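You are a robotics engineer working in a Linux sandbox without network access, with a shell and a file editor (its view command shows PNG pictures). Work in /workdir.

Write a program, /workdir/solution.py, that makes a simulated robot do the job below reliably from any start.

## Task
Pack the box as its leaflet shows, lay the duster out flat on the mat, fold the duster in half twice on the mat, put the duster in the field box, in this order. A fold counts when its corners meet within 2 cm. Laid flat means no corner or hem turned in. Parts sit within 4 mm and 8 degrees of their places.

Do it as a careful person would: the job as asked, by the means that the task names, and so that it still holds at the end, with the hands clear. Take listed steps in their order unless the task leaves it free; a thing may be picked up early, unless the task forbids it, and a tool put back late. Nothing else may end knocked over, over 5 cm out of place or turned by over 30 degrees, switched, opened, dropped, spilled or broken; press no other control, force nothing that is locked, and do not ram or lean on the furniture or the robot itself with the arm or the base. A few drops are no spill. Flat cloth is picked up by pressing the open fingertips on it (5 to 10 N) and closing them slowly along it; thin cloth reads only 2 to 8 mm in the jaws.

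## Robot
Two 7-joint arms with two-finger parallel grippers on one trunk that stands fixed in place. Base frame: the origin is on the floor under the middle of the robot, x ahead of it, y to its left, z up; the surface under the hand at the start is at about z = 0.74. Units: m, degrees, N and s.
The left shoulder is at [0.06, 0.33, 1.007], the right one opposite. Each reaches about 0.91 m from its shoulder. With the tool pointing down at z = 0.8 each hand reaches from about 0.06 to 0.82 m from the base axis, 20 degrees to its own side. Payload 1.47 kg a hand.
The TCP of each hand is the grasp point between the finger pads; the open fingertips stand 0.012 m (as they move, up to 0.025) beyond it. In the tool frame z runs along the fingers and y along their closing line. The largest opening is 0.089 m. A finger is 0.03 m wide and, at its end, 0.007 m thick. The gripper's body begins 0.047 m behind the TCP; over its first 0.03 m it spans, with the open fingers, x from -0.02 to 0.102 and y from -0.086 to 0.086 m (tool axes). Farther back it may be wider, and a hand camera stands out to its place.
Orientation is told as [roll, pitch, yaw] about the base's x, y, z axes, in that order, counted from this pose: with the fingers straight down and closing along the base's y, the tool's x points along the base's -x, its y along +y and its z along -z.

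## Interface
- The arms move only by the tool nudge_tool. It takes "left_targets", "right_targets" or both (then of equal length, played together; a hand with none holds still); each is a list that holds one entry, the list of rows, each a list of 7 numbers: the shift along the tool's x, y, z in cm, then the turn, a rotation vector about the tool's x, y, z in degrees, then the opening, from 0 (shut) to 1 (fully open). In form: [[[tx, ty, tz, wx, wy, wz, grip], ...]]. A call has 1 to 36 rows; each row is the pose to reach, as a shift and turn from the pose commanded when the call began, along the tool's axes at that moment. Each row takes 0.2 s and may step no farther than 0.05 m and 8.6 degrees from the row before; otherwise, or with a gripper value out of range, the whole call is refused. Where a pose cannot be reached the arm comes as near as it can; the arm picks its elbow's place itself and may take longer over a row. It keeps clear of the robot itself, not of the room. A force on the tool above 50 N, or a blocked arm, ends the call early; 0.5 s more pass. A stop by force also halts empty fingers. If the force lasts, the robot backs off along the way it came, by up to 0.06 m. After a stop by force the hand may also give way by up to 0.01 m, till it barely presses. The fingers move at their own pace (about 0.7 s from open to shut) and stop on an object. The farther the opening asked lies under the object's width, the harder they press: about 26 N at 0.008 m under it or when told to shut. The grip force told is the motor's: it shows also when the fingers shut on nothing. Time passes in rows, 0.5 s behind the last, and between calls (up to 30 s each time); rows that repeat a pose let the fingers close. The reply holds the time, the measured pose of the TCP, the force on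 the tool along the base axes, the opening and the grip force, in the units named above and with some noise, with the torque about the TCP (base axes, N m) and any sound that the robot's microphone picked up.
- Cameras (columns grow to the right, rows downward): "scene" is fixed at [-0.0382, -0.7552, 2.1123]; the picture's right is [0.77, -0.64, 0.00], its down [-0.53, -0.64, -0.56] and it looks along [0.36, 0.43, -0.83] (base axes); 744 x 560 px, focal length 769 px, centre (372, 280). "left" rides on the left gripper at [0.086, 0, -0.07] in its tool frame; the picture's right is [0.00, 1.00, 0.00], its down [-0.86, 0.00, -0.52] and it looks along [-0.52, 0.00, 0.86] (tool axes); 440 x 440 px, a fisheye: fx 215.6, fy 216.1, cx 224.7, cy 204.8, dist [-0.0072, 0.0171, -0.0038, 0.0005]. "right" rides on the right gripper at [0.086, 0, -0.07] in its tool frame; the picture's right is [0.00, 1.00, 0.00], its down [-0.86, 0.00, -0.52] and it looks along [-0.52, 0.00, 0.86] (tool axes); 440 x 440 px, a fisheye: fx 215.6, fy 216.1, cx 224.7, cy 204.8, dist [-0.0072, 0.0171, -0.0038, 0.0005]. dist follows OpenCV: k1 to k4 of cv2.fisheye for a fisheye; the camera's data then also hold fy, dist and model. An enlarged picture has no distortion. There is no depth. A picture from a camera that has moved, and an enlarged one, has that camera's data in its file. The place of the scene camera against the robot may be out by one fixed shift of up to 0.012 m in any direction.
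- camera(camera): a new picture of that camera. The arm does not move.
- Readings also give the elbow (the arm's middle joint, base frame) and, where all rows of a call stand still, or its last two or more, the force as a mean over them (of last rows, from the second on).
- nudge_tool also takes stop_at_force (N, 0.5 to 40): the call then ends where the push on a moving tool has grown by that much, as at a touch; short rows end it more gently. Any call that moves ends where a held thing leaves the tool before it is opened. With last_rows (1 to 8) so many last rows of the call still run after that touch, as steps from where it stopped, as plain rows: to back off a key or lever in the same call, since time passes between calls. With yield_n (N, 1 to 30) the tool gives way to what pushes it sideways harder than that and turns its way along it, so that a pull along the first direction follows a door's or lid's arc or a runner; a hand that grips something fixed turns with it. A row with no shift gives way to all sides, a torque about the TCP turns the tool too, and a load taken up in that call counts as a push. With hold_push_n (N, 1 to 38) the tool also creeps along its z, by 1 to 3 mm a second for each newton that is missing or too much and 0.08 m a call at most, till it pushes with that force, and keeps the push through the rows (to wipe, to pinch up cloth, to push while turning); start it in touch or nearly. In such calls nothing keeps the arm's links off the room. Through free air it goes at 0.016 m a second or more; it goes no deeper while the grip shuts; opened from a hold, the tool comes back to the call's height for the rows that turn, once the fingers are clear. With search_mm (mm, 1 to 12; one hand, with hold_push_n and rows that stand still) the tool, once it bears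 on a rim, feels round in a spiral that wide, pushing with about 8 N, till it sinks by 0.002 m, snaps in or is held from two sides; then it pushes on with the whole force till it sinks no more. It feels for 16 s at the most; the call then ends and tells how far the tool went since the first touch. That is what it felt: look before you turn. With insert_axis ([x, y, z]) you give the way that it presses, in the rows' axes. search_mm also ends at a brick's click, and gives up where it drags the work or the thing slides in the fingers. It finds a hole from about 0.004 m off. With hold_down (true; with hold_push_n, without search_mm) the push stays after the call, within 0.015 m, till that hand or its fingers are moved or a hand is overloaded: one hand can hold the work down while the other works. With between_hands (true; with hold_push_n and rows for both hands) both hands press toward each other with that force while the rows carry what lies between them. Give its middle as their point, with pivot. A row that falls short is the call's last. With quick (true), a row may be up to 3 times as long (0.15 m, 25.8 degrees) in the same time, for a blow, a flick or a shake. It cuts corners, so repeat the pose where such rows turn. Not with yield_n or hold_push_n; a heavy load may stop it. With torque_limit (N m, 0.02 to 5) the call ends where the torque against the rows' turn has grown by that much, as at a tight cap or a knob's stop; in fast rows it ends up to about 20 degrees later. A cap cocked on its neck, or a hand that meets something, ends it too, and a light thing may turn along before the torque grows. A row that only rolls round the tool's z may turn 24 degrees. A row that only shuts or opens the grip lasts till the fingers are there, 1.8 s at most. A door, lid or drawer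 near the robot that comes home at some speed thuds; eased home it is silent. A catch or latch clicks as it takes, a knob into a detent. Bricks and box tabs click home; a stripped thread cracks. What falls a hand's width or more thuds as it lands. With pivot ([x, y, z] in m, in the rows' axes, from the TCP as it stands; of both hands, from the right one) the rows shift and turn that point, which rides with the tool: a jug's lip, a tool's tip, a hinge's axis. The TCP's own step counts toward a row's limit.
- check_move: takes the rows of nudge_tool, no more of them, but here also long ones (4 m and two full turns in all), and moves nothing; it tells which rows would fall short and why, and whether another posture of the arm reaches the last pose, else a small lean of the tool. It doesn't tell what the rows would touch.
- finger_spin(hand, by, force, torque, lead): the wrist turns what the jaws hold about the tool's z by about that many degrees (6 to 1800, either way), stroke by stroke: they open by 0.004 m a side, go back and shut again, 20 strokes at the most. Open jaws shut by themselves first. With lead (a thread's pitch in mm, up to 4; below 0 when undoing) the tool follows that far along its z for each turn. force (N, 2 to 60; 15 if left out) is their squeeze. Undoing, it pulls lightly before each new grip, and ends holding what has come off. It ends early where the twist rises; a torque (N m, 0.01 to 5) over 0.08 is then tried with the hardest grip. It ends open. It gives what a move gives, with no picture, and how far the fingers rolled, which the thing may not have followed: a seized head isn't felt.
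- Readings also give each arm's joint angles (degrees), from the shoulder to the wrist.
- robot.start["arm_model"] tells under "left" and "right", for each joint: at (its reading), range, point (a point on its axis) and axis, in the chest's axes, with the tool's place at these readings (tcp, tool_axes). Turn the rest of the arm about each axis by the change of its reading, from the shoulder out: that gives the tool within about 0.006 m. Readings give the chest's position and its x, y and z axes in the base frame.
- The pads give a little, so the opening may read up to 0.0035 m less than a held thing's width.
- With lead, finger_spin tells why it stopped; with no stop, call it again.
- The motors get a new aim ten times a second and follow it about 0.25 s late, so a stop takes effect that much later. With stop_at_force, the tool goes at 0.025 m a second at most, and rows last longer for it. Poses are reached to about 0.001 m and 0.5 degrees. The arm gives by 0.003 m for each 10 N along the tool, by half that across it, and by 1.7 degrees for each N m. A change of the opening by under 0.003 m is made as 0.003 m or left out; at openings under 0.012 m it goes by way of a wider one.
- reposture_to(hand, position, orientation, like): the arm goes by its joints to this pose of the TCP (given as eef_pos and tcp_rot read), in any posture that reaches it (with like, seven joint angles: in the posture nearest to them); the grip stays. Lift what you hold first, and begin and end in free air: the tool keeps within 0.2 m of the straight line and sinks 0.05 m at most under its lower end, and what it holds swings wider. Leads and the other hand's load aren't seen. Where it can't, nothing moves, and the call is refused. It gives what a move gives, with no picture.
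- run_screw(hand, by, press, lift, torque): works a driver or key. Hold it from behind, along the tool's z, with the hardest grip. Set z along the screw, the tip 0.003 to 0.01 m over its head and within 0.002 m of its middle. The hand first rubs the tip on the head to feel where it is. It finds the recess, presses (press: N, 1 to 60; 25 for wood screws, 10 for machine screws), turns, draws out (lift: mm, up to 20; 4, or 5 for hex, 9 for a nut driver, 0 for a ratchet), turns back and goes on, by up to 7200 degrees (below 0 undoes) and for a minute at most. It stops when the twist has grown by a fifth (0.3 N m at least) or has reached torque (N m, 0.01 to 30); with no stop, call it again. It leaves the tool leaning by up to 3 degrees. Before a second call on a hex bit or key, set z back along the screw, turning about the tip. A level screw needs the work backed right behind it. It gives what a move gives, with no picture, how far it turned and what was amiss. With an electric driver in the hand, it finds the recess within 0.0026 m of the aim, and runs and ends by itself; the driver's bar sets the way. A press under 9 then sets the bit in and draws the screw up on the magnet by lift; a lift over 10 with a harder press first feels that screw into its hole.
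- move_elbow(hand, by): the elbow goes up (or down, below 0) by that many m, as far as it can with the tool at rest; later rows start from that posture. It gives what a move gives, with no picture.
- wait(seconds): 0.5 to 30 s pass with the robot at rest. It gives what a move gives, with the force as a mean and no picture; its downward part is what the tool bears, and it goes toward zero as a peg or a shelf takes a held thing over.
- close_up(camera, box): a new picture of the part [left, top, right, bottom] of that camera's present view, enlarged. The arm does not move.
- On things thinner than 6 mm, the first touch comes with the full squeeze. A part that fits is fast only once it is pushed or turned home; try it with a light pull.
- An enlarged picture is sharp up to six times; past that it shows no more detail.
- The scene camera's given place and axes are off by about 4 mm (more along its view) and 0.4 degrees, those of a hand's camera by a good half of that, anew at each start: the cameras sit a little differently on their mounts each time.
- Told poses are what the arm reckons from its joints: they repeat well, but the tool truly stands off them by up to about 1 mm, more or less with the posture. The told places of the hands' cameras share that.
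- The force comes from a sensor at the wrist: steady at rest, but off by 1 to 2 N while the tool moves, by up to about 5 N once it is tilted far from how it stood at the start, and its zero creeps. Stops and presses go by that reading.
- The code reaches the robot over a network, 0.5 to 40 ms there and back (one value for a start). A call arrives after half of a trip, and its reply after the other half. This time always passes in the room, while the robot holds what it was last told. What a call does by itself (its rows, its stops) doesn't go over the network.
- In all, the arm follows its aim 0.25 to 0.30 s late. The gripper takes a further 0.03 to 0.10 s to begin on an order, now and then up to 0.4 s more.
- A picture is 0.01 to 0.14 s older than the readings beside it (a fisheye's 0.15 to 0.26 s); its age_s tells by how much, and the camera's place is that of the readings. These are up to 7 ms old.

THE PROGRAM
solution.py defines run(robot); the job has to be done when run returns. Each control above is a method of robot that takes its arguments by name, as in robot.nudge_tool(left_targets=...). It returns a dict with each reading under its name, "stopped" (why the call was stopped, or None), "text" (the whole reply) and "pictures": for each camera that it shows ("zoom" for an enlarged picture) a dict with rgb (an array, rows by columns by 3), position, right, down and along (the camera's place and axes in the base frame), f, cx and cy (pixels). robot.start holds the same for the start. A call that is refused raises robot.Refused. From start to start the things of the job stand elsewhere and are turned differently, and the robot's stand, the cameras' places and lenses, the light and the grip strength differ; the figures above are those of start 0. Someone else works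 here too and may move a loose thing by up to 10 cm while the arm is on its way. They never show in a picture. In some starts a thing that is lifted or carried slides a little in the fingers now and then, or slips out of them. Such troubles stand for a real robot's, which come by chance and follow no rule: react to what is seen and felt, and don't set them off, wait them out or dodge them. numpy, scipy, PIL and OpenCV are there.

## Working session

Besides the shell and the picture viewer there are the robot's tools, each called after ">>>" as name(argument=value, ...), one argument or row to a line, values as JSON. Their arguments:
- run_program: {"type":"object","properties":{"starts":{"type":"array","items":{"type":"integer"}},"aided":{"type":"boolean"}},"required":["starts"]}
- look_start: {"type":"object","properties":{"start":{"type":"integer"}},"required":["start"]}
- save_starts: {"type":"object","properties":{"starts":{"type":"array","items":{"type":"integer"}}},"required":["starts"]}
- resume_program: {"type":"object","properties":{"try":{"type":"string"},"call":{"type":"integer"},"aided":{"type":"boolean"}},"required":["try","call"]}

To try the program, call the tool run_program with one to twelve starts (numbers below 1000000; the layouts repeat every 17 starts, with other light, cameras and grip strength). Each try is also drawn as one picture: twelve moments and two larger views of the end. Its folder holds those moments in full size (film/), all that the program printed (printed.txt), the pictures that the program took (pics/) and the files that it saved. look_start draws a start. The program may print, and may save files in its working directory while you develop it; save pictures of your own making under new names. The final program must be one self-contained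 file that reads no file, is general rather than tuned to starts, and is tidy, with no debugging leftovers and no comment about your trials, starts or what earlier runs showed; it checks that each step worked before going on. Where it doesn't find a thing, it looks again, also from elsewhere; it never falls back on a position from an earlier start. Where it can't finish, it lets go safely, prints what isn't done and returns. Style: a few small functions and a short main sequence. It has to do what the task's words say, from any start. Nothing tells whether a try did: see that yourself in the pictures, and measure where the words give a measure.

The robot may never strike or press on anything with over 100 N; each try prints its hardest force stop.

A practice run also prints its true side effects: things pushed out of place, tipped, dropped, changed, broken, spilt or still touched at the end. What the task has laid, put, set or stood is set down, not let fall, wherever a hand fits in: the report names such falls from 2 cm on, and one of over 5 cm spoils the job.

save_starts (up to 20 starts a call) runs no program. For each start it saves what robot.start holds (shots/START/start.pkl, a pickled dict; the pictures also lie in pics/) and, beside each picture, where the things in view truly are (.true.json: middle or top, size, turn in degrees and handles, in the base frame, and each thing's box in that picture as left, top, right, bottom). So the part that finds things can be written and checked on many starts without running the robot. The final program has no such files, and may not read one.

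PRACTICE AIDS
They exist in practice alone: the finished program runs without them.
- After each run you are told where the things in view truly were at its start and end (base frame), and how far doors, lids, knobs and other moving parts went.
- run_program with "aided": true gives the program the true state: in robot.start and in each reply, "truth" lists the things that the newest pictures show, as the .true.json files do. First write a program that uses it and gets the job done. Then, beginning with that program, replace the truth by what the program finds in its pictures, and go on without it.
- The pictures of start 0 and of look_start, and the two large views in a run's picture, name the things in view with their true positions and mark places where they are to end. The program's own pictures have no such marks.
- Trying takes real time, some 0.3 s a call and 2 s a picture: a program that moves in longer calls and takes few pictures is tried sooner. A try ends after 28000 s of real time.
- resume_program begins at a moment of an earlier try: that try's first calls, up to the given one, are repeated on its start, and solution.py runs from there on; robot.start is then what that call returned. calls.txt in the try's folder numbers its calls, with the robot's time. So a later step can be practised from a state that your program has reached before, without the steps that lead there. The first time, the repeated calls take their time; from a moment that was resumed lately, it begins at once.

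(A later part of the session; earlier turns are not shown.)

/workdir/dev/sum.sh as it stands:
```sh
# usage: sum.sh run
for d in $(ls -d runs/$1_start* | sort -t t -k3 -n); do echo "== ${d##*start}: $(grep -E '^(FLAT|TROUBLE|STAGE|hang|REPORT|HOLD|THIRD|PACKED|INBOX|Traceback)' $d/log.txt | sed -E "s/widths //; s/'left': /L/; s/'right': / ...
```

>>> run_program(
  starts=[34,35,36,39,40,41,42,43,44,47,49,50],
  aided=true,
)

```text
start 34: the simulator could not run this start; take another

start 35: the program ran to its end; ended at 467 s after 294 calls; force stops 0; side effects: none; picture: runs/088_start35/film.png
truly, at the start (base frame, m): flight pack middle [0.572, -0.334, 0.795], turned -120.0 degrees; flight pack middle [0.675, -0.358, 0.795], turned 35.0 degrees; glue bottle middle [0.562, -0.432, 0.791], turned 102.0 degrees; propeller tube middle [0.646, -0.458, 0.807], turned 151.0 degrees; cell checker middle [0.619, -0.533, 0.778], turned 120.0 degrees; duster middle [0.592, 0.066, 0.761], its own corners [[0.542, 0.159, 0.741], [0.497, 0.099, 0.747], [0.696, -0.058, 0.741], [0.589, 0.12, 0.749]], 20% lying open; mat top [0.482, 0.024, 0.74], turned -90.0 degrees; field box top [0.343, -0.421, 0.746], turned -90.0 degrees; charging chart middle [0.243, -0.764, 0.873], turned 0.0 degrees; field box middle [0.375, -0.421, 0.763], turned -90.0 degrees
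truly, at the end (base frame, m): flight pack middle [0.478, -0.324, 0.801], turned -91.0 degrees; flight pack middle [0.478, -0.368, 0.801], turned 90.0 degrees; glue bottle middle [0.478, -0.416, 0.797], turned 169.0 degrees; propeller tube middle [0.478, -0.471, 0.813], turned 154.0 degrees; cell checker middle [0.478, -0.519, 0.784], turned -90.0 degrees; duster middle [0.344, -0.45, 0.753], its own corners [[0.415, -0.347, 0.758], [0.385, -0.349, 0.76], [0.42, -0.354, 0.747], [0.415, -0.35, 0.755]], 24% lying open; mat top [0.482, 0.024, 0.74], turned -90.0 degrees; field box top [0.344, -0.421, 0.746], turned -90.0 degrees; field box middle [0.375, -0.421, 0.763], turned -90.0 degrees; folded teal t-shirt middle [0.378, 0.461, 0.771], turned -89.0 degrees; folded teal t-shirt middle [0.376, 0.453, 0.75], turned -91.0 degrees; charging chart middle [0.243, -0.764, 0.873], turned 0.0 degrees

start 36: the program ran to its end; ended at 630 s after 412 calls; force stops 0; side effects: none; picture: runs/088_start36/film.png
truly, at the start (base frame, m): flight pack middle [0.556, -0.217, 0.795], turned -31.0 degrees; flight pack middle [0.603, -0.375, 0.795], turned -69.0 degrees; glue bottle middle [0.565, -0.317, 0.791], turned 136.0 degrees; propeller tube middle [0.665, -0.21, 0.807], turned 82.0 degrees; cell checker middle [0.558, -0.449, 0.778], turned 124.0 degrees; duster middle [0.619, 0.193, 0.762], its own corners [[0.566, 0.287, 0.741], [0.531, 0.225, 0.753], [0.707, 0.058, 0.744], [0.609, 0.256, 0.763]], 20% lying open; mat top [0.482, 0.124, 0.74], turned -90.0 degrees; field box top [0.343, -0.321, 0.746], turned -90.0 degrees; charging chart middle [0.243, -0.669, 0.873], turned 0.0 degrees; field box middle [0.375, -0.321, 0.763], turned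 -90.0 degrees
truly, at the end (base frame, m): flight pack middle [0.477, -0.268, 0.801], turned -91.0 degrees; flight pack middle [0.477, -0.223, 0.801], turned -90.0 degrees; glue bottle middle [0.476, -0.316, 0.797], turned 127.0 degrees; propeller tube middle [0.478, -0.371, 0.813], turned 127.0 degrees; cell checker middle [0.477, -0.421, 0.784], turned -90.0 degrees; duster middle [0.346, -0.323, 0.75], its own corners [[0.414, -0.216, 0.76], [0.42, -0.224, 0.756], [0.424, -0.231, 0.747], [0.413, -0.216, 0.751]], 26% lying open; mat top [0.482, 0.124, 0.74], turned -90.0 degrees; field box top [0.343, -0.321, 0.746], turned -90.0 degrees; field box middle [0.375, -0.321, 0.763], turned -90.0 degrees; folded teal t-shirt middle [0.378, 0.561, 0.771], turned -89.0 degrees; folded teal t-shirt middle [0.376, 0.553, 0.75], turned -91.0 degrees; charging chart middle [0.237, -0.677, 0.873], turned -3.0 degrees

start 39: the program ran to its end; ended at 591 s after 346 calls; force stops 1, the hardest at 50 N; side effects: none; picture: runs/088_start39/film.png
truly, at the start (base frame, m): flight pack middle [0.581, -0.298, 0.795], turned -87.0 degrees; flight pack middle [0.652, -0.301, 0.795], turned -133.0 degrees; glue bottle middle [0.556, -0.403, 0.791], turned -24.0 degrees; propeller tube middle [0.652, -0.373, 0.807], turned -107.0 degrees; cell checker middle [0.589, -0.534, 0.778], turned 133.0 degrees; duster middle [0.691, 0.079, 0.762], its own corners [[0.655, 0.162, 0.741], [0.601, 0.102, 0.741], [0.737, -0.06, 0.741], [0.664, 0.11, 0.79]], 17% lying open; mat top [0.482, 0.024, 0.74], turned -90.0 degrees; field box top [0.343, -0.421, 0.746], turned -90.0 degrees; charging chart middle [0.243, -0.764, 0.873], turned 0.0 degrees; field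 box middle [0.375, -0.421, 0.763], turned -90.0 degrees
truly, at the end (base frame, m): flight pack middle [0.476, -0.324, 0.801], turned -90.0 degrees; flight pack middle [0.477, -0.367, 0.801], turned -90.0 degrees; glue bottle middle [0.476, -0.415, 0.797], turned -4.0 degrees; propeller tube middle [0.476, -0.469, 0.813], turned -112.0 degrees; cell checker middle [0.477, -0.52, 0.784], turned -91.0 degrees; duster middle [0.436, 0.031, 0.743], its own corners [[0.604, -0.168, 0.741], [0.29, -0.162, 0.748], [0.274, 0.214, 0.742], [0.556, 0.227, 0.756]], 91% lying open; mat top [0.482, 0.024, 0.74], turned -90.0 degrees; field box top [0.343, -0.421, 0.746], turned -90.0 degrees; field box middle [0.375, -0.421, 0.763], turned -90.0 degrees; folded teal t-shirt middle [0.378, 0.461, 0.771], turned -89.0 degrees; folded teal t-shirt middle [0.376, 0.453, 0.75], turned -91.0 degrees
Stopped, as the duster does not lie flat. Not done: laying the duster flat, folding it twice, putting it in the box.

start 40: the program ran to its end; ended at 603 s after 351 calls; force stops 0; side effects: none; picture: runs/088_start40/film.png
truly, at the start (base frame, m): flight pack middle [0.563, -0.31, 0.795], turned 49.0 degrees; flight pack middle [0.556, -0.393, 0.795], turned 65.0 degrees; glue bottle middle [0.686, -0.542, 0.791], turned -160.0 degrees; propeller tube middle [0.649, -0.461, 0.807], turned 117.0 degrees; cell checker middle [0.677, -0.316, 0.778], turned -128.0 degrees; duster middle [0.652, 0.01, 0.763], its own corners [[0.598, 0.089, 0.741], [0.559, 0.022, 0.747], [0.758, -0.084, 0.763], [0.623, 0.066, 0.781]], 18% lying open; mat top [0.482, 0.024, 0.74], turned -90.0 degrees; field box top [0.343, -0.421, 0.746], turned -90.0 degrees; charging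 chart middle [0.243, -0.764, 0.873], turned 0.0 degrees; field box middle [0.375, -0.421, 0.763], turned -90.0 degrees
truly, at the end (base frame, m): flight pack middle [0.477, -0.366, 0.801], turned 90.0 degrees; flight pack middle [0.476, -0.323, 0.801], turned 90.0 degrees; glue bottle middle [0.476, -0.415, 0.797], turned -159.0 degrees; propeller tube middle [0.476, -0.471, 0.813], turned 121.0 degrees; cell checker middle [0.477, -0.52, 0.784], turned -90.0 degrees; duster middle [0.38, 0.058, 0.747], its own corners [[0.221, -0.091, 0.749], [0.242, 0.164, 0.741], [0.487, 0.102, 0.741], [0.569, -0.012, 0.741]], 63% lying open; mat top [0.482, 0.024, 0.74], turned -90.0 degrees; field box top [0.343, -0.421, 0.746], turned -90.0 degrees; field box middle [0.375, -0.421, 0.763], turned -90.0 degrees; folded teal t-shirt middle [0.378, 0.461, 0.771], turned -89.0 degrees; folded teal t-shirt middle [0.376, 0.453, 0.75], turned -91.0 degrees; carton of wheels middle [0.937, 0.31, 1.236], turned -88.0 degrees
Stopped, as the duster does not lie flat. Not done: laying the duster flat, folding it twice, putting it in the box.

start 41: the program ran to its end; ended at 403 s after 257 calls; force stops 0; side effects: none; picture: runs/088_start41/film.png
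truly, at the start (base frame, m): flight pack middle [0.472, -0.585, 0.795], turned -90.0 degrees; flight pack middle [0.597, -0.318, 0.795], turned 163.0 degrees; glue bottle middle [0.671, -0.346, 0.791], turned 14.0 degrees; propeller tube middle [0.554, -0.459, 0.807], turned 107.0 degrees; cell checker middle [0.664, -0.404, 0.778], turned 81.0 degrees; duster middle [0.58, 0.056, 0.76], its own corners [[0.527, 0.15, 0.741], [0.481, 0.082, 0.748], [0.683, -0.082, 0.741], [0.572, 0.126, 0.747]], 20% lying open; mat top [0.482, 0.024, 0.74], turned -90.0 degrees; field box top [0.343, -0.421, 0.746], turned -90.0 degrees; charging chart middle [0.243, -0.764, 0.873], turned 0.0 degrees; field box middle [0.375, -0.421, 0.763], turned -90.0 degrees
truly, at the end (base frame, m): flight pack middle [0.476, -0.368, 0.801], turned 90.0 degrees; flight pack middle [0.477, -0.324, 0.801], turned 90.0 degrees; glue bottle middle [0.477, -0.415, 0.797], turned 12.0 degrees; propeller tube middle [0.476, -0.471, 0.813], turned 107.0 degrees; cell checker middle [0.477, -0.521, 0.784], turned -90.0 degrees; duster middle [0.346, -0.429, 0.75], its own corners [[0.414, -0.322, 0.752], [0.407, -0.338, 0.754], [0.43, -0.339, 0.747], [0.421, -0.33, 0.756]], 27% lying open; mat top [0.482, 0.024, 0.74], turned -90.0 degrees; field box top [0.343, -0.421, 0.746], turned -90.0 degrees; field box middle [0.375, -0.421, 0.763], turned -90.0 degrees; folded teal t-shirt middle [0.378, 0.461, 0.771], turned -89.0 degrees; folded teal t-shirt middle [0.376, 0.453, 0.75], turned -91.0 degrees; charging chart middle [0.243, -0.764, 0.873], turned 0.0 degrees; carton of wheels middle [0.937, 0.31, 1.236], turned -88.0 degrees

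start 42: the program ran to its end; ended at 444 s after 292 calls; force stops 0; side effects: none; picture: runs/088_start42/film.png
truly, at the start (base frame, m): flight pack middle [0.686, -0.327, 0.795], turned -131.0 degrees; flight pack middle [0.547, -0.287, 0.795], turned 8.0 degrees; glue bottle middle [0.567, -0.233, 0.791], turned 123.0 degrees; propeller tube middle [0.64, -0.191, 0.807], turned -92.0 degrees; cell checker middle [0.679, -0.441, 0.778], turned 87.0 degrees; duster middle [0.673, 0.103, 0.763], its own corners [[0.62, 0.199, 0.741], [0.57, 0.119, 0.751], [0.777, 0.001, 0.741], [0.668, 0.119, 0.791]], 17% lying open; mat top [0.482, 0.124, 0.74], turned -90.0 degrees; field box top [0.344, -0.321, 0.746], turned -90.0 degrees; field box middle [0.375, -0.321, 0.763], turned -90.0 degrees; field box leaflet middle [0.844, -0.215, 0.873], turned -88.0 degrees; folded teal t-shirt middle [0.378, 0.561, 0.771], turned -89.0 degrees; folded teal t-shirt middle [0.376, 0.553, 0.75], turned -91.0 degrees
truly, at the end (base frame, m): flight pack middle [0.477, -0.223, 0.801], turned -90.0 degrees; flight pack middle [0.476, -0.266, 0.801], turned -90.0 degrees; glue bottle middle [0.477, -0.315, 0.797], turned 125.0 degrees; propeller tube middle [0.476, -0.37, 0.813], turned -87.0 degrees; cell checker middle [0.477, -0.419, 0.784], turned -90.0 degrees; duster middle [0.35, -0.331, 0.75], its own corners [[0.419, -0.225, 0.756], [0.417, -0.231, 0.756], [0.426, -0.234, 0.748], [0.417, -0.226, 0.747]], 27% lying open; mat top [0.482, 0.124, 0.74], turned -90.0 degrees; field box top [0.343, -0.321, 0.746], turned -90.0 degrees; field box middle [0.375, -0.321, 0.763], turned -90.0 degrees; folded teal t-shirt middle [0.378, 0.561, 0.771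], turned -89.0 degrees; folded teal t-shirt middle [0.376, 0.553, 0.75], turned -91.0 degrees; charging chart middle [0.243, -0.664, 0.873], turned 0.0 degrees

start 43: the program ran to its end; ended at 450 s after 282 calls; force stops 0; side effects: none; picture: runs/088_start43/film.png
truly, at the start (base frame, m): flight pack middle [0.635, -0.551, 0.795], turned 59.0 degrees; flight pack middle [0.505, -0.59, 0.795], turned -6.0 degrees; glue bottle middle [0.565, -0.504, 0.791], turned -115.0 degrees; propeller tube middle [0.555, -0.348, 0.807], turned 18.0 degrees; cell checker middle [0.602, -0.406, 0.778], turned 90.0 degrees; duster middle [0.575, 0.004, 0.76], its own corners [[0.535, 0.104, 0.741], [0.478, 0.043, 0.741], [0.647, -0.127, 0.741], [0.701, 0.019, 0.741]], 22% lying open; mat top [0.482, 0.024, 0.74], turned -90.0 degrees; field box top [0.344, -0.421, 0.746], turned -90.0 degrees; charging chart middle [0.243, -0.764, 0.873], turned 0.0 degrees; field box middle [0.375, -0.421, 0.763], turned -90.0 degrees
truly, at the end (base frame, m): flight pack middle [0.477, -0.323, 0.801], turned 90.0 degrees; flight pack middle [0.475, -0.367, 0.801], turned 90.0 degrees; glue bottle middle [0.477, -0.415, 0.797], turned -113.0 degrees; propeller tube middle [0.476, -0.47, 0.813], turned 20.0 degrees; cell checker middle [0.477, -0.52, 0.784], turned -90.0 degrees; duster middle [0.342, -0.427, 0.749], its own corners [[0.407, -0.318, 0.757], [0.406, -0.326, 0.763], [0.415, -0.328, 0.75], [0.409, -0.32, 0.753]], 26% lying open; mat top [0.482, 0.024, 0.74], turned -90.0 degrees; field box top [0.343, -0.421, 0.746], turned -90.0 degrees; field box middle [0.375, -0.421, 0.763], turned -90.0 degrees; folded teal t-shirt middle [0.378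, 0.461, 0.771], turned -89.0 degrees; folded teal t-shirt middle [0.376, 0.453, 0.75], turned -91.0 degrees; charging chart middle [0.243, -0.764, 0.873], turned 0.0 degrees

start 44: the program ran to its end; ended at 575 s after 360 calls; force stops 0; side effects: none; picture: runs/088_start44/film.png
truly, at the start (base frame, m): flight pack middle [0.562, -0.365, 0.795], turned 36.0 degrees; flight pack middle [0.653, -0.39, 0.795], turned -30.0 degrees; glue bottle middle [0.546, -0.492, 0.791], turned 172.0 degrees; propeller tube middle [0.584, -0.287, 0.807], turned -164.0 degrees; cell checker middle [0.676, -0.285, 0.778], turned 1.0 degrees; duster middle [0.607, 0.083, 0.761], its own corners [[0.535, 0.173, 0.741], [0.513, 0.097, 0.752], [0.699, -0.016, 0.741], [0.605, 0.16, 0.762]], 20% lying open; mat top [0.482, 0.074, 0.74], turned -90.0 degrees; field box top [0.343, -0.371, 0.746], turned -90.0 degrees; charging chart middle [0.243, -0.714, 0.873], turned 0.0 degrees; field box middle [0.375, -0.371, 0.763], turned -90.0 degrees
truly, at the end (base frame, m): flight pack middle [0.477, -0.274, 0.801], turned 90.0 degrees; flight pack middle [0.477, -0.317, 0.801], turned 90.0 degrees; glue bottle middle [0.477, -0.365, 0.797], turned 170.0 degrees; propeller tube middle [0.476, -0.42, 0.813], turned -167.0 degrees; cell checker middle [0.477, -0.469, 0.784], turned -90.0 degrees; duster middle [0.372, 0.111, 0.747], its own corners [[0.396, 0.187, 0.741], [0.382, 0.227, 0.757], [0.277, -0.122, 0.741], [0.552, -0.009, 0.741]], 62% lying open; mat top [0.482, 0.074, 0.74], turned -90.0 degrees; field box top [0.343, -0.371, 0.746], turned -90.0 degrees; field box middle [0.375, -0.371, 0.763], turned -90.0 degrees; folded teal t-shirt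 middle [0.378, 0.511, 0.771], turned -89.0 degrees; folded teal t-shirt middle [0.376, 0.503, 0.75], turned -91.0 degrees
Stopped, as the duster does not lie flat. Not done: laying the duster flat, folding it twice, putting it in the box.

start 47: the program ran to its end; ended at 543 s after 320 calls; force stops 0; side effects: none; picture: runs/088_start47/film.png
truly, at the start (base frame, m): flight pack middle [0.549, -0.445, 0.795], turned -122.0 degrees; flight pack middle [0.637, -0.526, 0.795], turned -45.0 degrees; glue bottle middle [0.576, -0.574, 0.791], turned 91.0 degrees; propeller tube middle [0.627, -0.343, 0.807], turned 84.0 degrees; cell checker middle [0.632, -0.464, 0.778], turned -45.0 degrees; duster middle [0.625, 0.031, 0.759], its own corners [[0.564, 0.107, 0.741], [0.533, 0.048, 0.741], [0.745, -0.055, 0.741], [0.608, 0.099, 0.741]], 20% lying open; mat top [0.482, 0.024, 0.74], turned -90.0 degrees; field box top [0.343, -0.421, 0.746], turned -90.0 degrees; charging chart middle [0.243, -0.764, 0.873], turned 0.0 degrees; field box middle [0.375, -0.421, 0.763], turned -90.0 degrees
truly, at the end (base frame, m): flight pack middle [0.476, -0.324, 0.801], turned -90.0 degrees; flight pack middle [0.477, -0.367, 0.801], turned -90.0 degrees; glue bottle middle [0.477, -0.416, 0.797], turned -70.0 degrees; propeller tube middle [0.476, -0.47, 0.813], turned 83.0 degrees; cell checker middle [0.477, -0.52, 0.784], turned -90.0 degrees; duster middle [0.392, 0.002, 0.741], its own corners [[0.204, -0.182, 0.745], [0.182, 0.125, 0.735], [0.581, 0.183, 0.745], [0.613, -0.131, 0.744]], 99% lying open; mat top [0.482, 0.024, 0.74], turned -90.0 degrees; field box top [0.343, -0.421, 0.746], turned -90.0 degrees; field box middle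 [0.375, -0.421, 0.763], turned -90.0 degrees; folded teal t-shirt middle [0.378, 0.461, 0.771], turned -89.0 degrees; folded teal t-shirt middle [0.376, 0.453, 0.75], turned -91.0 degrees
Stopped, as the duster does not lie flat. Not done: laying the duster flat, folding it twice, putting it in the box.

start 49: the program ran to its end; ended at 555 s after 328 calls; force stops 0; side effects: none; picture: runs/088_start49/film.png
truly, at the start (base frame, m): flight pack middle [0.558, -0.376, 0.795], turned 163.0 degrees; flight pack middle [0.67, -0.433, 0.795], turned 2.0 degrees; glue bottle middle [0.695, -0.307, 0.791], turned 88.0 degrees; propeller tube middle [0.64, -0.329, 0.807], turned -62.0 degrees; cell checker middle [0.545, -0.591, 0.778], turned 18.0 degrees; duster middle [0.614, 0.017, 0.761], its own corners [[0.553, 0.106, 0.741], [0.524, 0.035, 0.745], [0.737, -0.085, 0.741], [0.591, 0.059, 0.781]], 18% lying open; mat top [0.482, 0.024, 0.74], turned -90.0 degrees; field box top [0.343, -0.421, 0.746], turned -90.0 degrees; charging chart middle [0.243, -0.764, 0.873], turned 0.0 degrees; field box middle [0.375, -0.421, 0.763], turned -90.0 degrees
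truly, at the end (base frame, m): flight pack middle [0.479, -0.323, 0.801], turned 90.0 degrees; flight pack middle [0.478, -0.368, 0.801], turned -91.0 degrees; glue bottle middle [0.478, -0.416, 0.797], turned -42.0 degrees; propeller tube middle [0.477, -0.471, 0.813], turned -67.0 degrees; cell checker middle [0.478, -0.521, 0.784], turned -91.0 degrees; duster middle [0.347, -0.426, 0.75], its own corners [[0.425, -0.335, 0.747], [0.423, -0.327, 0.747], [0.423, -0.323, 0.748], [0.419, -0.331, 0.769]], 25% lying open; mat top [0.482, 0.024, 0.74], turned -90.0 degrees; field box top [0.344, -0.421, 0.746], turned -90.0 degrees; field box middle [0.376, -0.421, 0.763], turned -90.0 degrees; folded teal t-shirt middle [0.378, 0.461, 0.771], turned -89.0 degrees; folded teal t-shirt middle [0.376, 0.453, 0.75], turned -91.0 degrees; charging chart middle [0.243, -0.764, 0.873], turned 0.0 degrees

start 50: the program ran to its end; ended at 454 s after 300 calls; force stops 0; side effects: none; picture: runs/088_start50/film.png
truly, at the start (base frame, m): flight pack middle [0.552, -0.423, 0.795], turned -77.0 degrees; flight pack middle [0.62, -0.469, 0.795], turned 43.0 degrees; glue bottle middle [0.632, -0.526, 0.791], turned 77.0 degrees; propeller tube middle [0.649, -0.312, 0.807], turned 134.0 degrees; cell checker middle [0.557, -0.355, 0.778], turned -84.0 degrees; duster middle [0.622, 0.074, 0.762], its own corners [[0.565, 0.154, 0.741], [0.529, 0.101, 0.741], [0.732, -0.02, 0.745], [0.603, 0.13, 0.754]], 18% lying open; mat top [0.482, 0.024, 0.74], turned -90.0 degrees; field box top [0.343, -0.421, 0.746], turned -90.0 degrees; charging chart middle [0.243, -0.764, 0.873], turned 0.0 degrees; field box middle [0.375, -0.421, 0.763], turned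 -90.0 degrees
truly, at the end (base frame, m): flight pack middle [0.478, -0.322, 0.801], turned -90.0 degrees; flight pack middle [0.477, -0.367, 0.801], turned 90.0 degrees; glue bottle middle [0.478, -0.416, 0.797], turned 77.0 degrees; propeller tube middle [0.476, -0.47, 0.813], turned 134.0 degrees; cell checker middle [0.478, -0.52, 0.784], turned -90.0 degrees; duster middle [0.342, -0.432, 0.75], its own corners [[0.409, -0.333, 0.747], [0.411, -0.325, 0.749], [0.415, -0.324, 0.753], [0.418, -0.342, 0.756]], 27% lying open; mat top [0.482, 0.024, 0.74], turned -90.0 degrees; field box top [0.344, -0.421, 0.746], turned -90.0 degrees; field box middle [0.375, -0.421, 0.763], turned -90.0 degrees; folded teal t-shirt middle [0.378, 0.461, 0.771], turned -89.0 degrees; folded teal t-shirt middle [0.376, 0.453, 0.75], turned -91.0 degrees; charging chart middle [0.243, -0.764, 0.873], turned 0.0 degrees
```

```bash
cd /workdir && sed -i 's/(FLAT|TROUBLE|STAGE|hang|widths|REPORT|HOLD|stretched)/(FLAT|TROUBLE|STAGE|hang|REPORT|HOLD|THIRD|PACKED|INBOX|Traceback)/' dev/sum.sh && sh dev/sum.sh 088 | sed -E 's/np.float(32|64)//g; s/(\.[0-9]{3})[0-9]+/\1/g' | cut -c1-170
```

```text
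== 35: PACKED 118.9 
  None 121 s 0.185 off 114 bias 121 gaps [6,226,128,347] true [89,230,117,387] 0.2 0.812 h0.34 h0.49 THIRD 0.376 [(0.023),(0.014)] 
  unfurled 244 s 0.901 off 47 bias 0 gaps [43,4,36,4] true [39,-1,37,6] 0.89 0.765 H 0.023 (L-0.964,R-0.964,0.29,1) 
  redrawn 271 s 1.001 off 14 bias 29 gaps [20,3,2,14] true [10,0,-4,16] 0.98 0.761 
  ironed 295 s 1.007 off 11 bias 17 gaps [14,2,1,1] true [6,-1,2,-1] 1.0 0.757 H 8 (L-0.571,R-0.571,0.29,-1) 
  redrawn 322 s 1.019 off 9 bias 14 gaps [13,1,2,0] true [7,-4,-1,1] 1.0 0.755 
  ironed 336 s 1.016 off 4 bias 4 gaps [4,1,3,1] true [-5,-1,-4,1] 1.0 0.755 
  fold 372 s [0.418 0.156] d [7,13] top 0.752 open 0.51 
  fold 412 s [0.21 0.16] d [5,6,10,24,26,27] top 0.761 open 0.26 
  fold 441 s [0.208 0.16 ] d [4,6,10,21,21,25] top 0.758 open 0.26 INBOX 0.224 -1 
  stowed 467 s d [4,10,13,30,30,37] top 0.785 open 0.24 
== 36: !! the hand was stopped on its way [('cell c',[0.378,-0.056,0.778],0)] !! the hand was stopped on its way [('cell c',[0.363,-0.233,0.77],90)] !! the hand was stopp
  None 368 s 0.186 off 126 bias 29 gaps [308,329,17,44] true [333,395,28,30] 0.2 0.819 h0.36 h0.48 THIRD 0.392 [(0.014),(0.091)] 
  unfurled 470 s 0.959 off 22 bias 17 gaps [17,2,15,21] true [6,4,13,27] 0.95 0.759 
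  ironed 491 s 0.997 off 7 bias 5 gaps [3,2,0,2] true [-2,7,-2,-1] 0.99 0.756 
  fold 530 s [0.419 0.154] d [8,8] top 0.753 open 0.51 
  fold 572 s [0.212 0.158] d [8,10,11,12,12,16] top 0.759 open 0.27 
  fold 603 s [0.211 0.161] d [8,12,12,15,15,18] top 0.755 open 0.27 INBOX 0.25 -0.012 
  stowed 630 s d [9,10,11,12,19,22] top 0.77 open 0.26 
== 39: PACKED 147.2 
  None 149 s 0.189 off 126 bias 2 gaps [306,217,171,0] true [325,298,189,11] 0.17 0.827 h0.29 h0.40 h0.44 h0.42 h0.43 THIRD 0.397 [] 
  unfurled 309 s 0.623 off 141 bias -40 gaps [40,1,169,19] true [38,-2,264,13] 0.6 0.769 H 0.025 (L68.639,R68.639,0.38,1) 
  redrawn 341 s 0.958 off 26 bias 33 gaps [7,33,11,5] true [5,36,4,3] 0.92 0.765 
  ironed 362 s 1.021 off 8 bias 15 gaps [1,12,7,3] true [-1,16,-2,-1] 0.98 0.754 H 0.019 (L-4.158,R-4.158,0.38,-1) !! the duster slipped 
  failed 395 s 0.524 off 155 bias 131 gaps [1,12,257,91] true [2,15,384,145] 0.52 0.79 h0.42 h0.48 !! a hand was stopped on its way 
  failed 479 s 0.245 off 128 bias 13 gaps [299,326,1,6] true [319,320,67,13] 0.25 0.791 h0.22 h0.52 THIRD 0.347 [(0.05),(0.01)] 
  unfurled 588 s 0.943 off 27 bias 23 gaps [15,10,3,30] true [21,5,-1,29] 0.91 0.765 !! the duster does not lie flat 
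== 40: PACKED 116.4 
  None 118 s 0.183 off 121 bias 6 gaps [149,301,19,218] true [159,302,33,248] 0.18 0.808 h0.35 h0.42 h0.49 THIRD 0.374 [] 
  unfurled 239 s 0.836 off 70 bias -1 gaps [93,23,32,2] true [102,18,63,-6] 0.82 0.774 H 0.032 (L85.466,R85.466,0.38,1) 
  redrawn 272 s 0.989 off 10 bias 14 gaps [10,14,6,4] true [1,8,-5,-5] 0.97 0.758 
  ironed 285 s 0.999 off 12 bias 26 gaps [2,15,8,2] true [0,10,-2,-3] 0.97 0.757 H 0.015 (L0.696,R0.696,0.38,-1) 
  redrawn 326 s 0.989 off 20 bias 38 gaps [0,10,29,1] true [-2,8,20,4] 0.97 0.752 
  ironed 347 s 1.005 off 18 bias 25 gaps [1,4,25,1] true [-2,1,15,-1] 0.99 0.749 H 0.016 (L-85.386,R94.613,0.38,-1) 
  redrawn 378 s 1.013 off 12 bias -15 gaps [18,2,7,6] true [10,-5,-3,2] 1.0 0.75 
  ironed 401 s 1.014 off 6 bias 1 gaps [5,2,9,5] true [-4,-2,-3,0] 0.99 0.749 !! a hand was stopped on its way 
  None 432 s 0.35 off 111 bias 6 gaps [200,7,210,2] true [233,58,243,50] 0.35 0.764 h0.40 h0.43 h0.43 h0.40 h0.51 THIRD 0.238 [(0.052),(0.039)] 
  unfurled 600 s 0.628 off 87 bias 9 gaps [107,23,101,42] true [163,38,100,31] 0.63 0.773 !! the duster does not lie flat 
== 41: PACKED 117.7 
  None 120 s 0.19 off 114 bias -136 gaps [25,114,237,354] true [79,101,226,368] 0.2 0.809 h0.38 h0.50 THIRD 0.377 [(0.012),(0.044)] 
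  unfurled 217 s 0.919 off 39 bias 17 gaps [41,4,34,6] true [35,-3,26,7] 0.9 0.771 H 0.021 (L-2.392,R-2.392,0.29,1) 
  redrawn 244 s 0.991 off 13 bias 18 gaps [19,8,3,5] true [13,6,0,2] 0.97 0.756 
  ironed 256 s 1.009 off 7 bias 19 gaps [10,2,3,8] true [6,2,-6,6] 0.98 0.756 
  fold 296 s [0.419 0.157] d [11,16] top 0.752 open 0.51 
  fold 346 s [0.214 0.162] d [8,9,9,13,13,14] top 0.757 open 0.27 
  fold 376 s [0.213 0.162] d [9,9,12,13,14,17] top 0.756 open 0.27 INBOX 0.248 -7 
  stowed 403 s d [11,15,16,17,23,24] top 0.765 open 0.27 
== 42: PACKED 152.6 
  None 155 s 0.176 off 135 bias -90 gaps [155,320,13,217] true [162,324,6,219] 0.17 0.835 h0.39 h0.46 h0.50 THIRD 0.389 [(0.015),(0.041)] 
  unfurled 292 s 0.98 off 10 bias 15 gaps [11,0,0,6] true [5,2,0,-1] 0.96 0.767 
  ironed 315 s 1.011 off 6 bias 7 gaps [3,1,1,2] true [-5,3,-3,-5] 0.99 0.749 
  fold 351 s [0.418 0.157] d [5,8] top 0.753 open 0.51 
  fold 391 s [0.213 0.16 ] d [6,11,11,12,12,17] top 0.759 open 0.27 
  fold 417 s [0.212 0.16 ] d [7,11,12,12,13,19] top 0.759 open 0.27 INBOX 0.25 -3 
  stowed 444 s d [6,9,10,12,12,13] top 0.762 open 0.27 
== 43: PACKED 147.2 
  None 149 s 0.199 off 122 bias -51 gaps [1,135,211,324] true [6,146,202,325] 0.22 0.803 h0.41 h0.49 THIRD 0.33 [(0.04),(0.016)] 
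  unfurled 263 s 0.917 off 40 bias 3 gaps [46,7,45,3] true [44,0,44,6] 0.91 0.76 H 0.024 (L-0.852,R-0.852,0.29,1) 
  redrawn 291 s 0.998 off 17 bias -5 gaps [9,21,7,5] true [2,16,-3,8] 0.97 0.759 
  ironed 315 s 1.018 off 5 bias 3 gaps [3,3,0,2] true [-6,-4,2,1] 1.0 0.758 
  fold 352 s [0.417 0.156] d [6,12] top 0.751 open 0.51 
  fold 395 s [0.215 0.162] d [9,11,13,14,20,21] top 0.765 open 0.27 
  fold 425 s [0.214 0.165] d [8,10,13,16,19,23] top 0.761 open 0.27 INBOX 0.243 -91 
  stowed 450 s d [4,10,10,12,14,15] top 0.763 open 0.26 
== 44: !! the hand was stopped on its way [('flight',[0.477,-0.274,0.801],0),('flight',[0.628,-0.479,0.757],90)] PACKED 271.4 
  None 273 s 0.194 off 120 bias -23 gaps [338,274,113,4] true [344,331,123,77] 0.2 0.8 h0.42 h0.44 h0.43 h0.44 THIRD 0.393 [] 
  unfurled 406 s 0.584 off 154 bias -9 gaps [65,2,178,32] true [79,-3,243,38] 0.57 0.771 h0.22 h0.40 h0.42 h0.40 h0.41 THIRD 0.406 [] 
  unfurled 572 s 0.643 off 126 bias -7 gaps [97,17,158,19] true [135,9,266,10] 0.62 0.783 !! the duster does not lie flat 
== 47: PACKED 120.2 
  None 122 s 0.195 off 155 bias -74 gaps [222,252,2,203] true [233,245,21,244] 0.2 0.8 h0.33 h0.42 h0.47 THIRD 0.354 [(0.019),(0.014)] 
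  unfurled 265 s 0.867 off 55 bias 32 gaps [59,3,37,2] true [73,-3,41,3] 0.84 0.766 H 0.012 (L93.189,R93.189,0.38,1) 
  redrawn 300 s 1.022 off 12 bias 15 gaps [1,14,9,10] true [-4,14,2,-1] 0.99 0.755 
  ironed 321 s 1.007 off 11 bias 1 gaps [12,10,8,11] true [9,8,2,2] 0.97 0.753 H 0.032 (L-1.555,R-1.555,0.38,-1) 
  redrawn 348 s 1.022 off 14 bias 26 gaps [6,16,16,5] true [2,10,17,-2] 0.98 0.753 
  ironed 371 s 1.02 off 14 bias 29 gaps [2,19,14,4] true [-2,10,6,-2] 0.99 0.752 H 0.041 (L-85.133,R94.866,0.38,-1) 
  redrawn 402 s 1.018 off 10 bias -20 gaps [14,0,8,12] true [12,0,1,13] 0.99 0.759 
  ironed 428 s 1.023 off 6 bias 2 gaps [5,2,8,2] true [1,-1,1,9] 1.0 0.761 !! the place is out of reach 
  misplaced 440 s 1.023 off 7 bias 2 gaps [5,2,8,1] true [1,0,1,9] 1.0 0.761 H 9 (L-1.221,R-1.221,0.38,1) 
  redrawn 467 s 1.013 off 10 bias -8 gaps [14,6,5,4] true [13,3,-1,5] 0.99 0.759 
  ironed 481 s 1.027 off 6 bias -6 gaps [4,2,6,5] true [2,1,1,6] 1.0 0.759 H 7 (L-89.034,R90.965,0.38,-1) 
  redrawn 520 s 0.943 off 36 bias 62 gaps [3,13,51,2] true [-1,4,49,-2] 0.92 0.755 
  ironed 540 s 1.016 off 17 bias 28 gaps [1,5,24,1] true [-3,-1,13,0] 0.99 0.753 !! the duster does not lie flat 
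== 49: PACKED 168.8 
  None 171 s 0.173 off 129 bias -5 gaps [304,328,24,67] true [340,338,40,69] 0.18 0.815 h0.35 h0.45 h0.44 h0.47 THIRD 0.364 [] 
  unfurled 311 s 0.812 off 70 bias 33 gaps [91,5,33,0] true [100,2,26,5] 0.78 0.771 H 0.013 (L87.482,R87.482,0.38,1) 
  redrawn 345 s 1.02 off 12 bias 23 gaps [7,11,17,2] true [0,12,22,-3] 0.98 0.76 
  ironed 368 s 1.042 off 11 bias 20 gaps [1,2,16,1] true [-2,1,21,-4] 1.0 0.756 H 9 (L1.845,R1.845,0.38,1) 
  redrawn 396 s 1.027 off 8 bias 15 gaps [11,10,10,1] true [8,12,8,-2] 0.99 0.76 
  ironed 419 s 1.048 off 4 bias 7 gaps [0,1,4,1] true [-4,0,-1,-4] 1.0 0.756 
  fold 454 s [0.421 0.159] d [6,18] top 0.758 open 0.51 
  fold 500 s [0.215 0.161] d [9,12,19,23,25,26] top 0.766 open 0.26 
  fold 529 s [0.214 0.165] d [10,16,19,22,25,29] top 0.76 open 0.27 INBOX 0.242 -0.011 
  stowed 555 s d [4,8,12,22,22,23] top 0.769 open 0.25 
== 50: !! the hand was stopped on its way [('flight',[0.554,-0.421,0.796],3),('flight',[0.62,-0.469,0.795],0)] PACKED 152.0 
  None 154 s 0.174 off 138 bias 16 gaps [311,313,21,64] true [336,375,13,61] 0.18 0.822 h0.33 h0.43 h0.49 THIRD 0.277 [(0.01),(0.031)] 
  unfurled 273 s 0.801 off 83 bias 1 gaps [46,10,51,20] true [49,8,55,19] 0.78 0.782 H 0.033 (L-1.427,R-1.427,0.38,1) 
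  redrawn 300 s 1.025 off 8 bias 1 gaps [2,12,1,10] true [2,12,-3,6] 0.98 0.752 
  ironed 321 s 1.038 off 5 bias -1 gaps [1,4,2,1] true [-1,0,-3,-3] 1.0 0.753 
  fold 351 s [0.418 0.159] d [4,12] top 0.754 open 0.51 
  fold 398 s [0.215 0.162] d [8,12,18,18,18,20] top 0.766 open 0.27 
  fold 427 s [0.214 0.165] d [10,11,17,18,19,20] top 0.768 open 0.27 INBOX 0.242 -1 
  stowed 454 s d [5,8,12,15,18,19] top 0.772 open 0.27 
```

```bash
cd /workdir && wc -l dev/*.py | tail -50 && cat dev/mk.sh && cat dev/main.py
```

```text
    18 dev/t_rec.py
    19 dev/t_sc.py
    17 dev/t_sc2.py
    20 dev/t_slot.py
    22 dev/t_sv.py
    30 dev/t_sv2.py
    17 dev/t_sv3.py
    13 dev/t_sv4.py
    33 dev/t_top.py
    21 dev/t_wb.py
    10 dev/t_x.py
    10 dev/tile.py
    20 dev/tools.py
    43 dev/x.py
    52 dev/x1.py
   112 dev/x10.py
   103 dev/x11.py
    24 dev/x12.py
    33 dev/x13.py
    48 dev/x14.py
    36 dev/x15.py
    40 dev/x16.py
    38 dev/x17.py
    42 dev/x18.py
    38 dev/x19.py
    31 dev/x2.py
    41 dev/x20.py
    39 dev/x21.py
    42 dev/x22.py
    10 dev/x23.py
    26 dev/x24.py
    39 dev/x25.py
    40 dev/x26.py
    37 dev/x27.py
     9 dev/x28.py
    21 dev/x29.py
    53 dev/x3.py
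    27 dev/x30.py
    22 dev/x31.py
    33 dev/x32.py
    46 dev/x33.py
    12 dev/x34.py
    39 dev/x35.py
    52 dev/x4.py
    70 dev/x5.py
    45 dev/x6.py
    62 dev/x7.py
    67 dev/x8.py
    78 dev/x9.py
 10291 total
cd /workdir; cat dev/core.py dev/debug.py dev/see.py dev/fit.py dev/models.py dev/pack.py dev/cloth.py dev/$1 dev/guard.py > solution.py; python3 -m py_compile solution.py


# ---------------------------------------------------------------- the job

PATIENCE = 2400                     # seconds after which the duster is not begun anew


def fold_and_stow(duster, packer, undone):
    """Lays the duster out, folds it and puts it in the box, beginning anew where a step goes wrong."""
    steps, last = undone[:], None
    while True:
        try:
            undone[:], bay = steps, None
            rect = duster.lay_flat(last)
            undone.pop(0)
            duster.smooth(packet := duster.second_fold(duster.first_fold(rect)))
            packer.locate_box()
            packet = duster.check_fold(packet.rect.centre, DUSTER * 0.51)
            undone.pop(0)
            duster.stow(packet, bay := packer.bay())
            undone.pop(0)
            return
        except Trouble as trouble:
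            note('TROUBLE', trouble)  # debug
            if duster.arms.state['time_s'] > CAP: raise  # debug
            if duster.arms.state['time_s'] > PATIENCE:
                raise
            last = 'misplaced' if isinstance(trouble, OutOfReach) else None
            duster.let_go()
            if bay:
                duster.fetch(bay)


def run(robot):
    undone = ['packing the box', 'laying the duster flat', 'folding it twice', 'putting it in the box']
    arms, duster = Arms(robot), None
    try:
        mat = locate_mat(arms)
        duster, packer = Duster(arms, mat), Packer(arms, mat)
        arms.move({'left': [duster.parked('left')]}, quick=True)
        packer.pack()
        undone.pop(0)
        note('PACKED', arms.state['time_s'])  # debug
        fold_and_stow(duster, packer, undone)
    except Trouble as trouble:
        print(f"Stopped, as {trouble}. Not done: {', '.join(undone)}.")
        if duster:
            duster.let_go()
```

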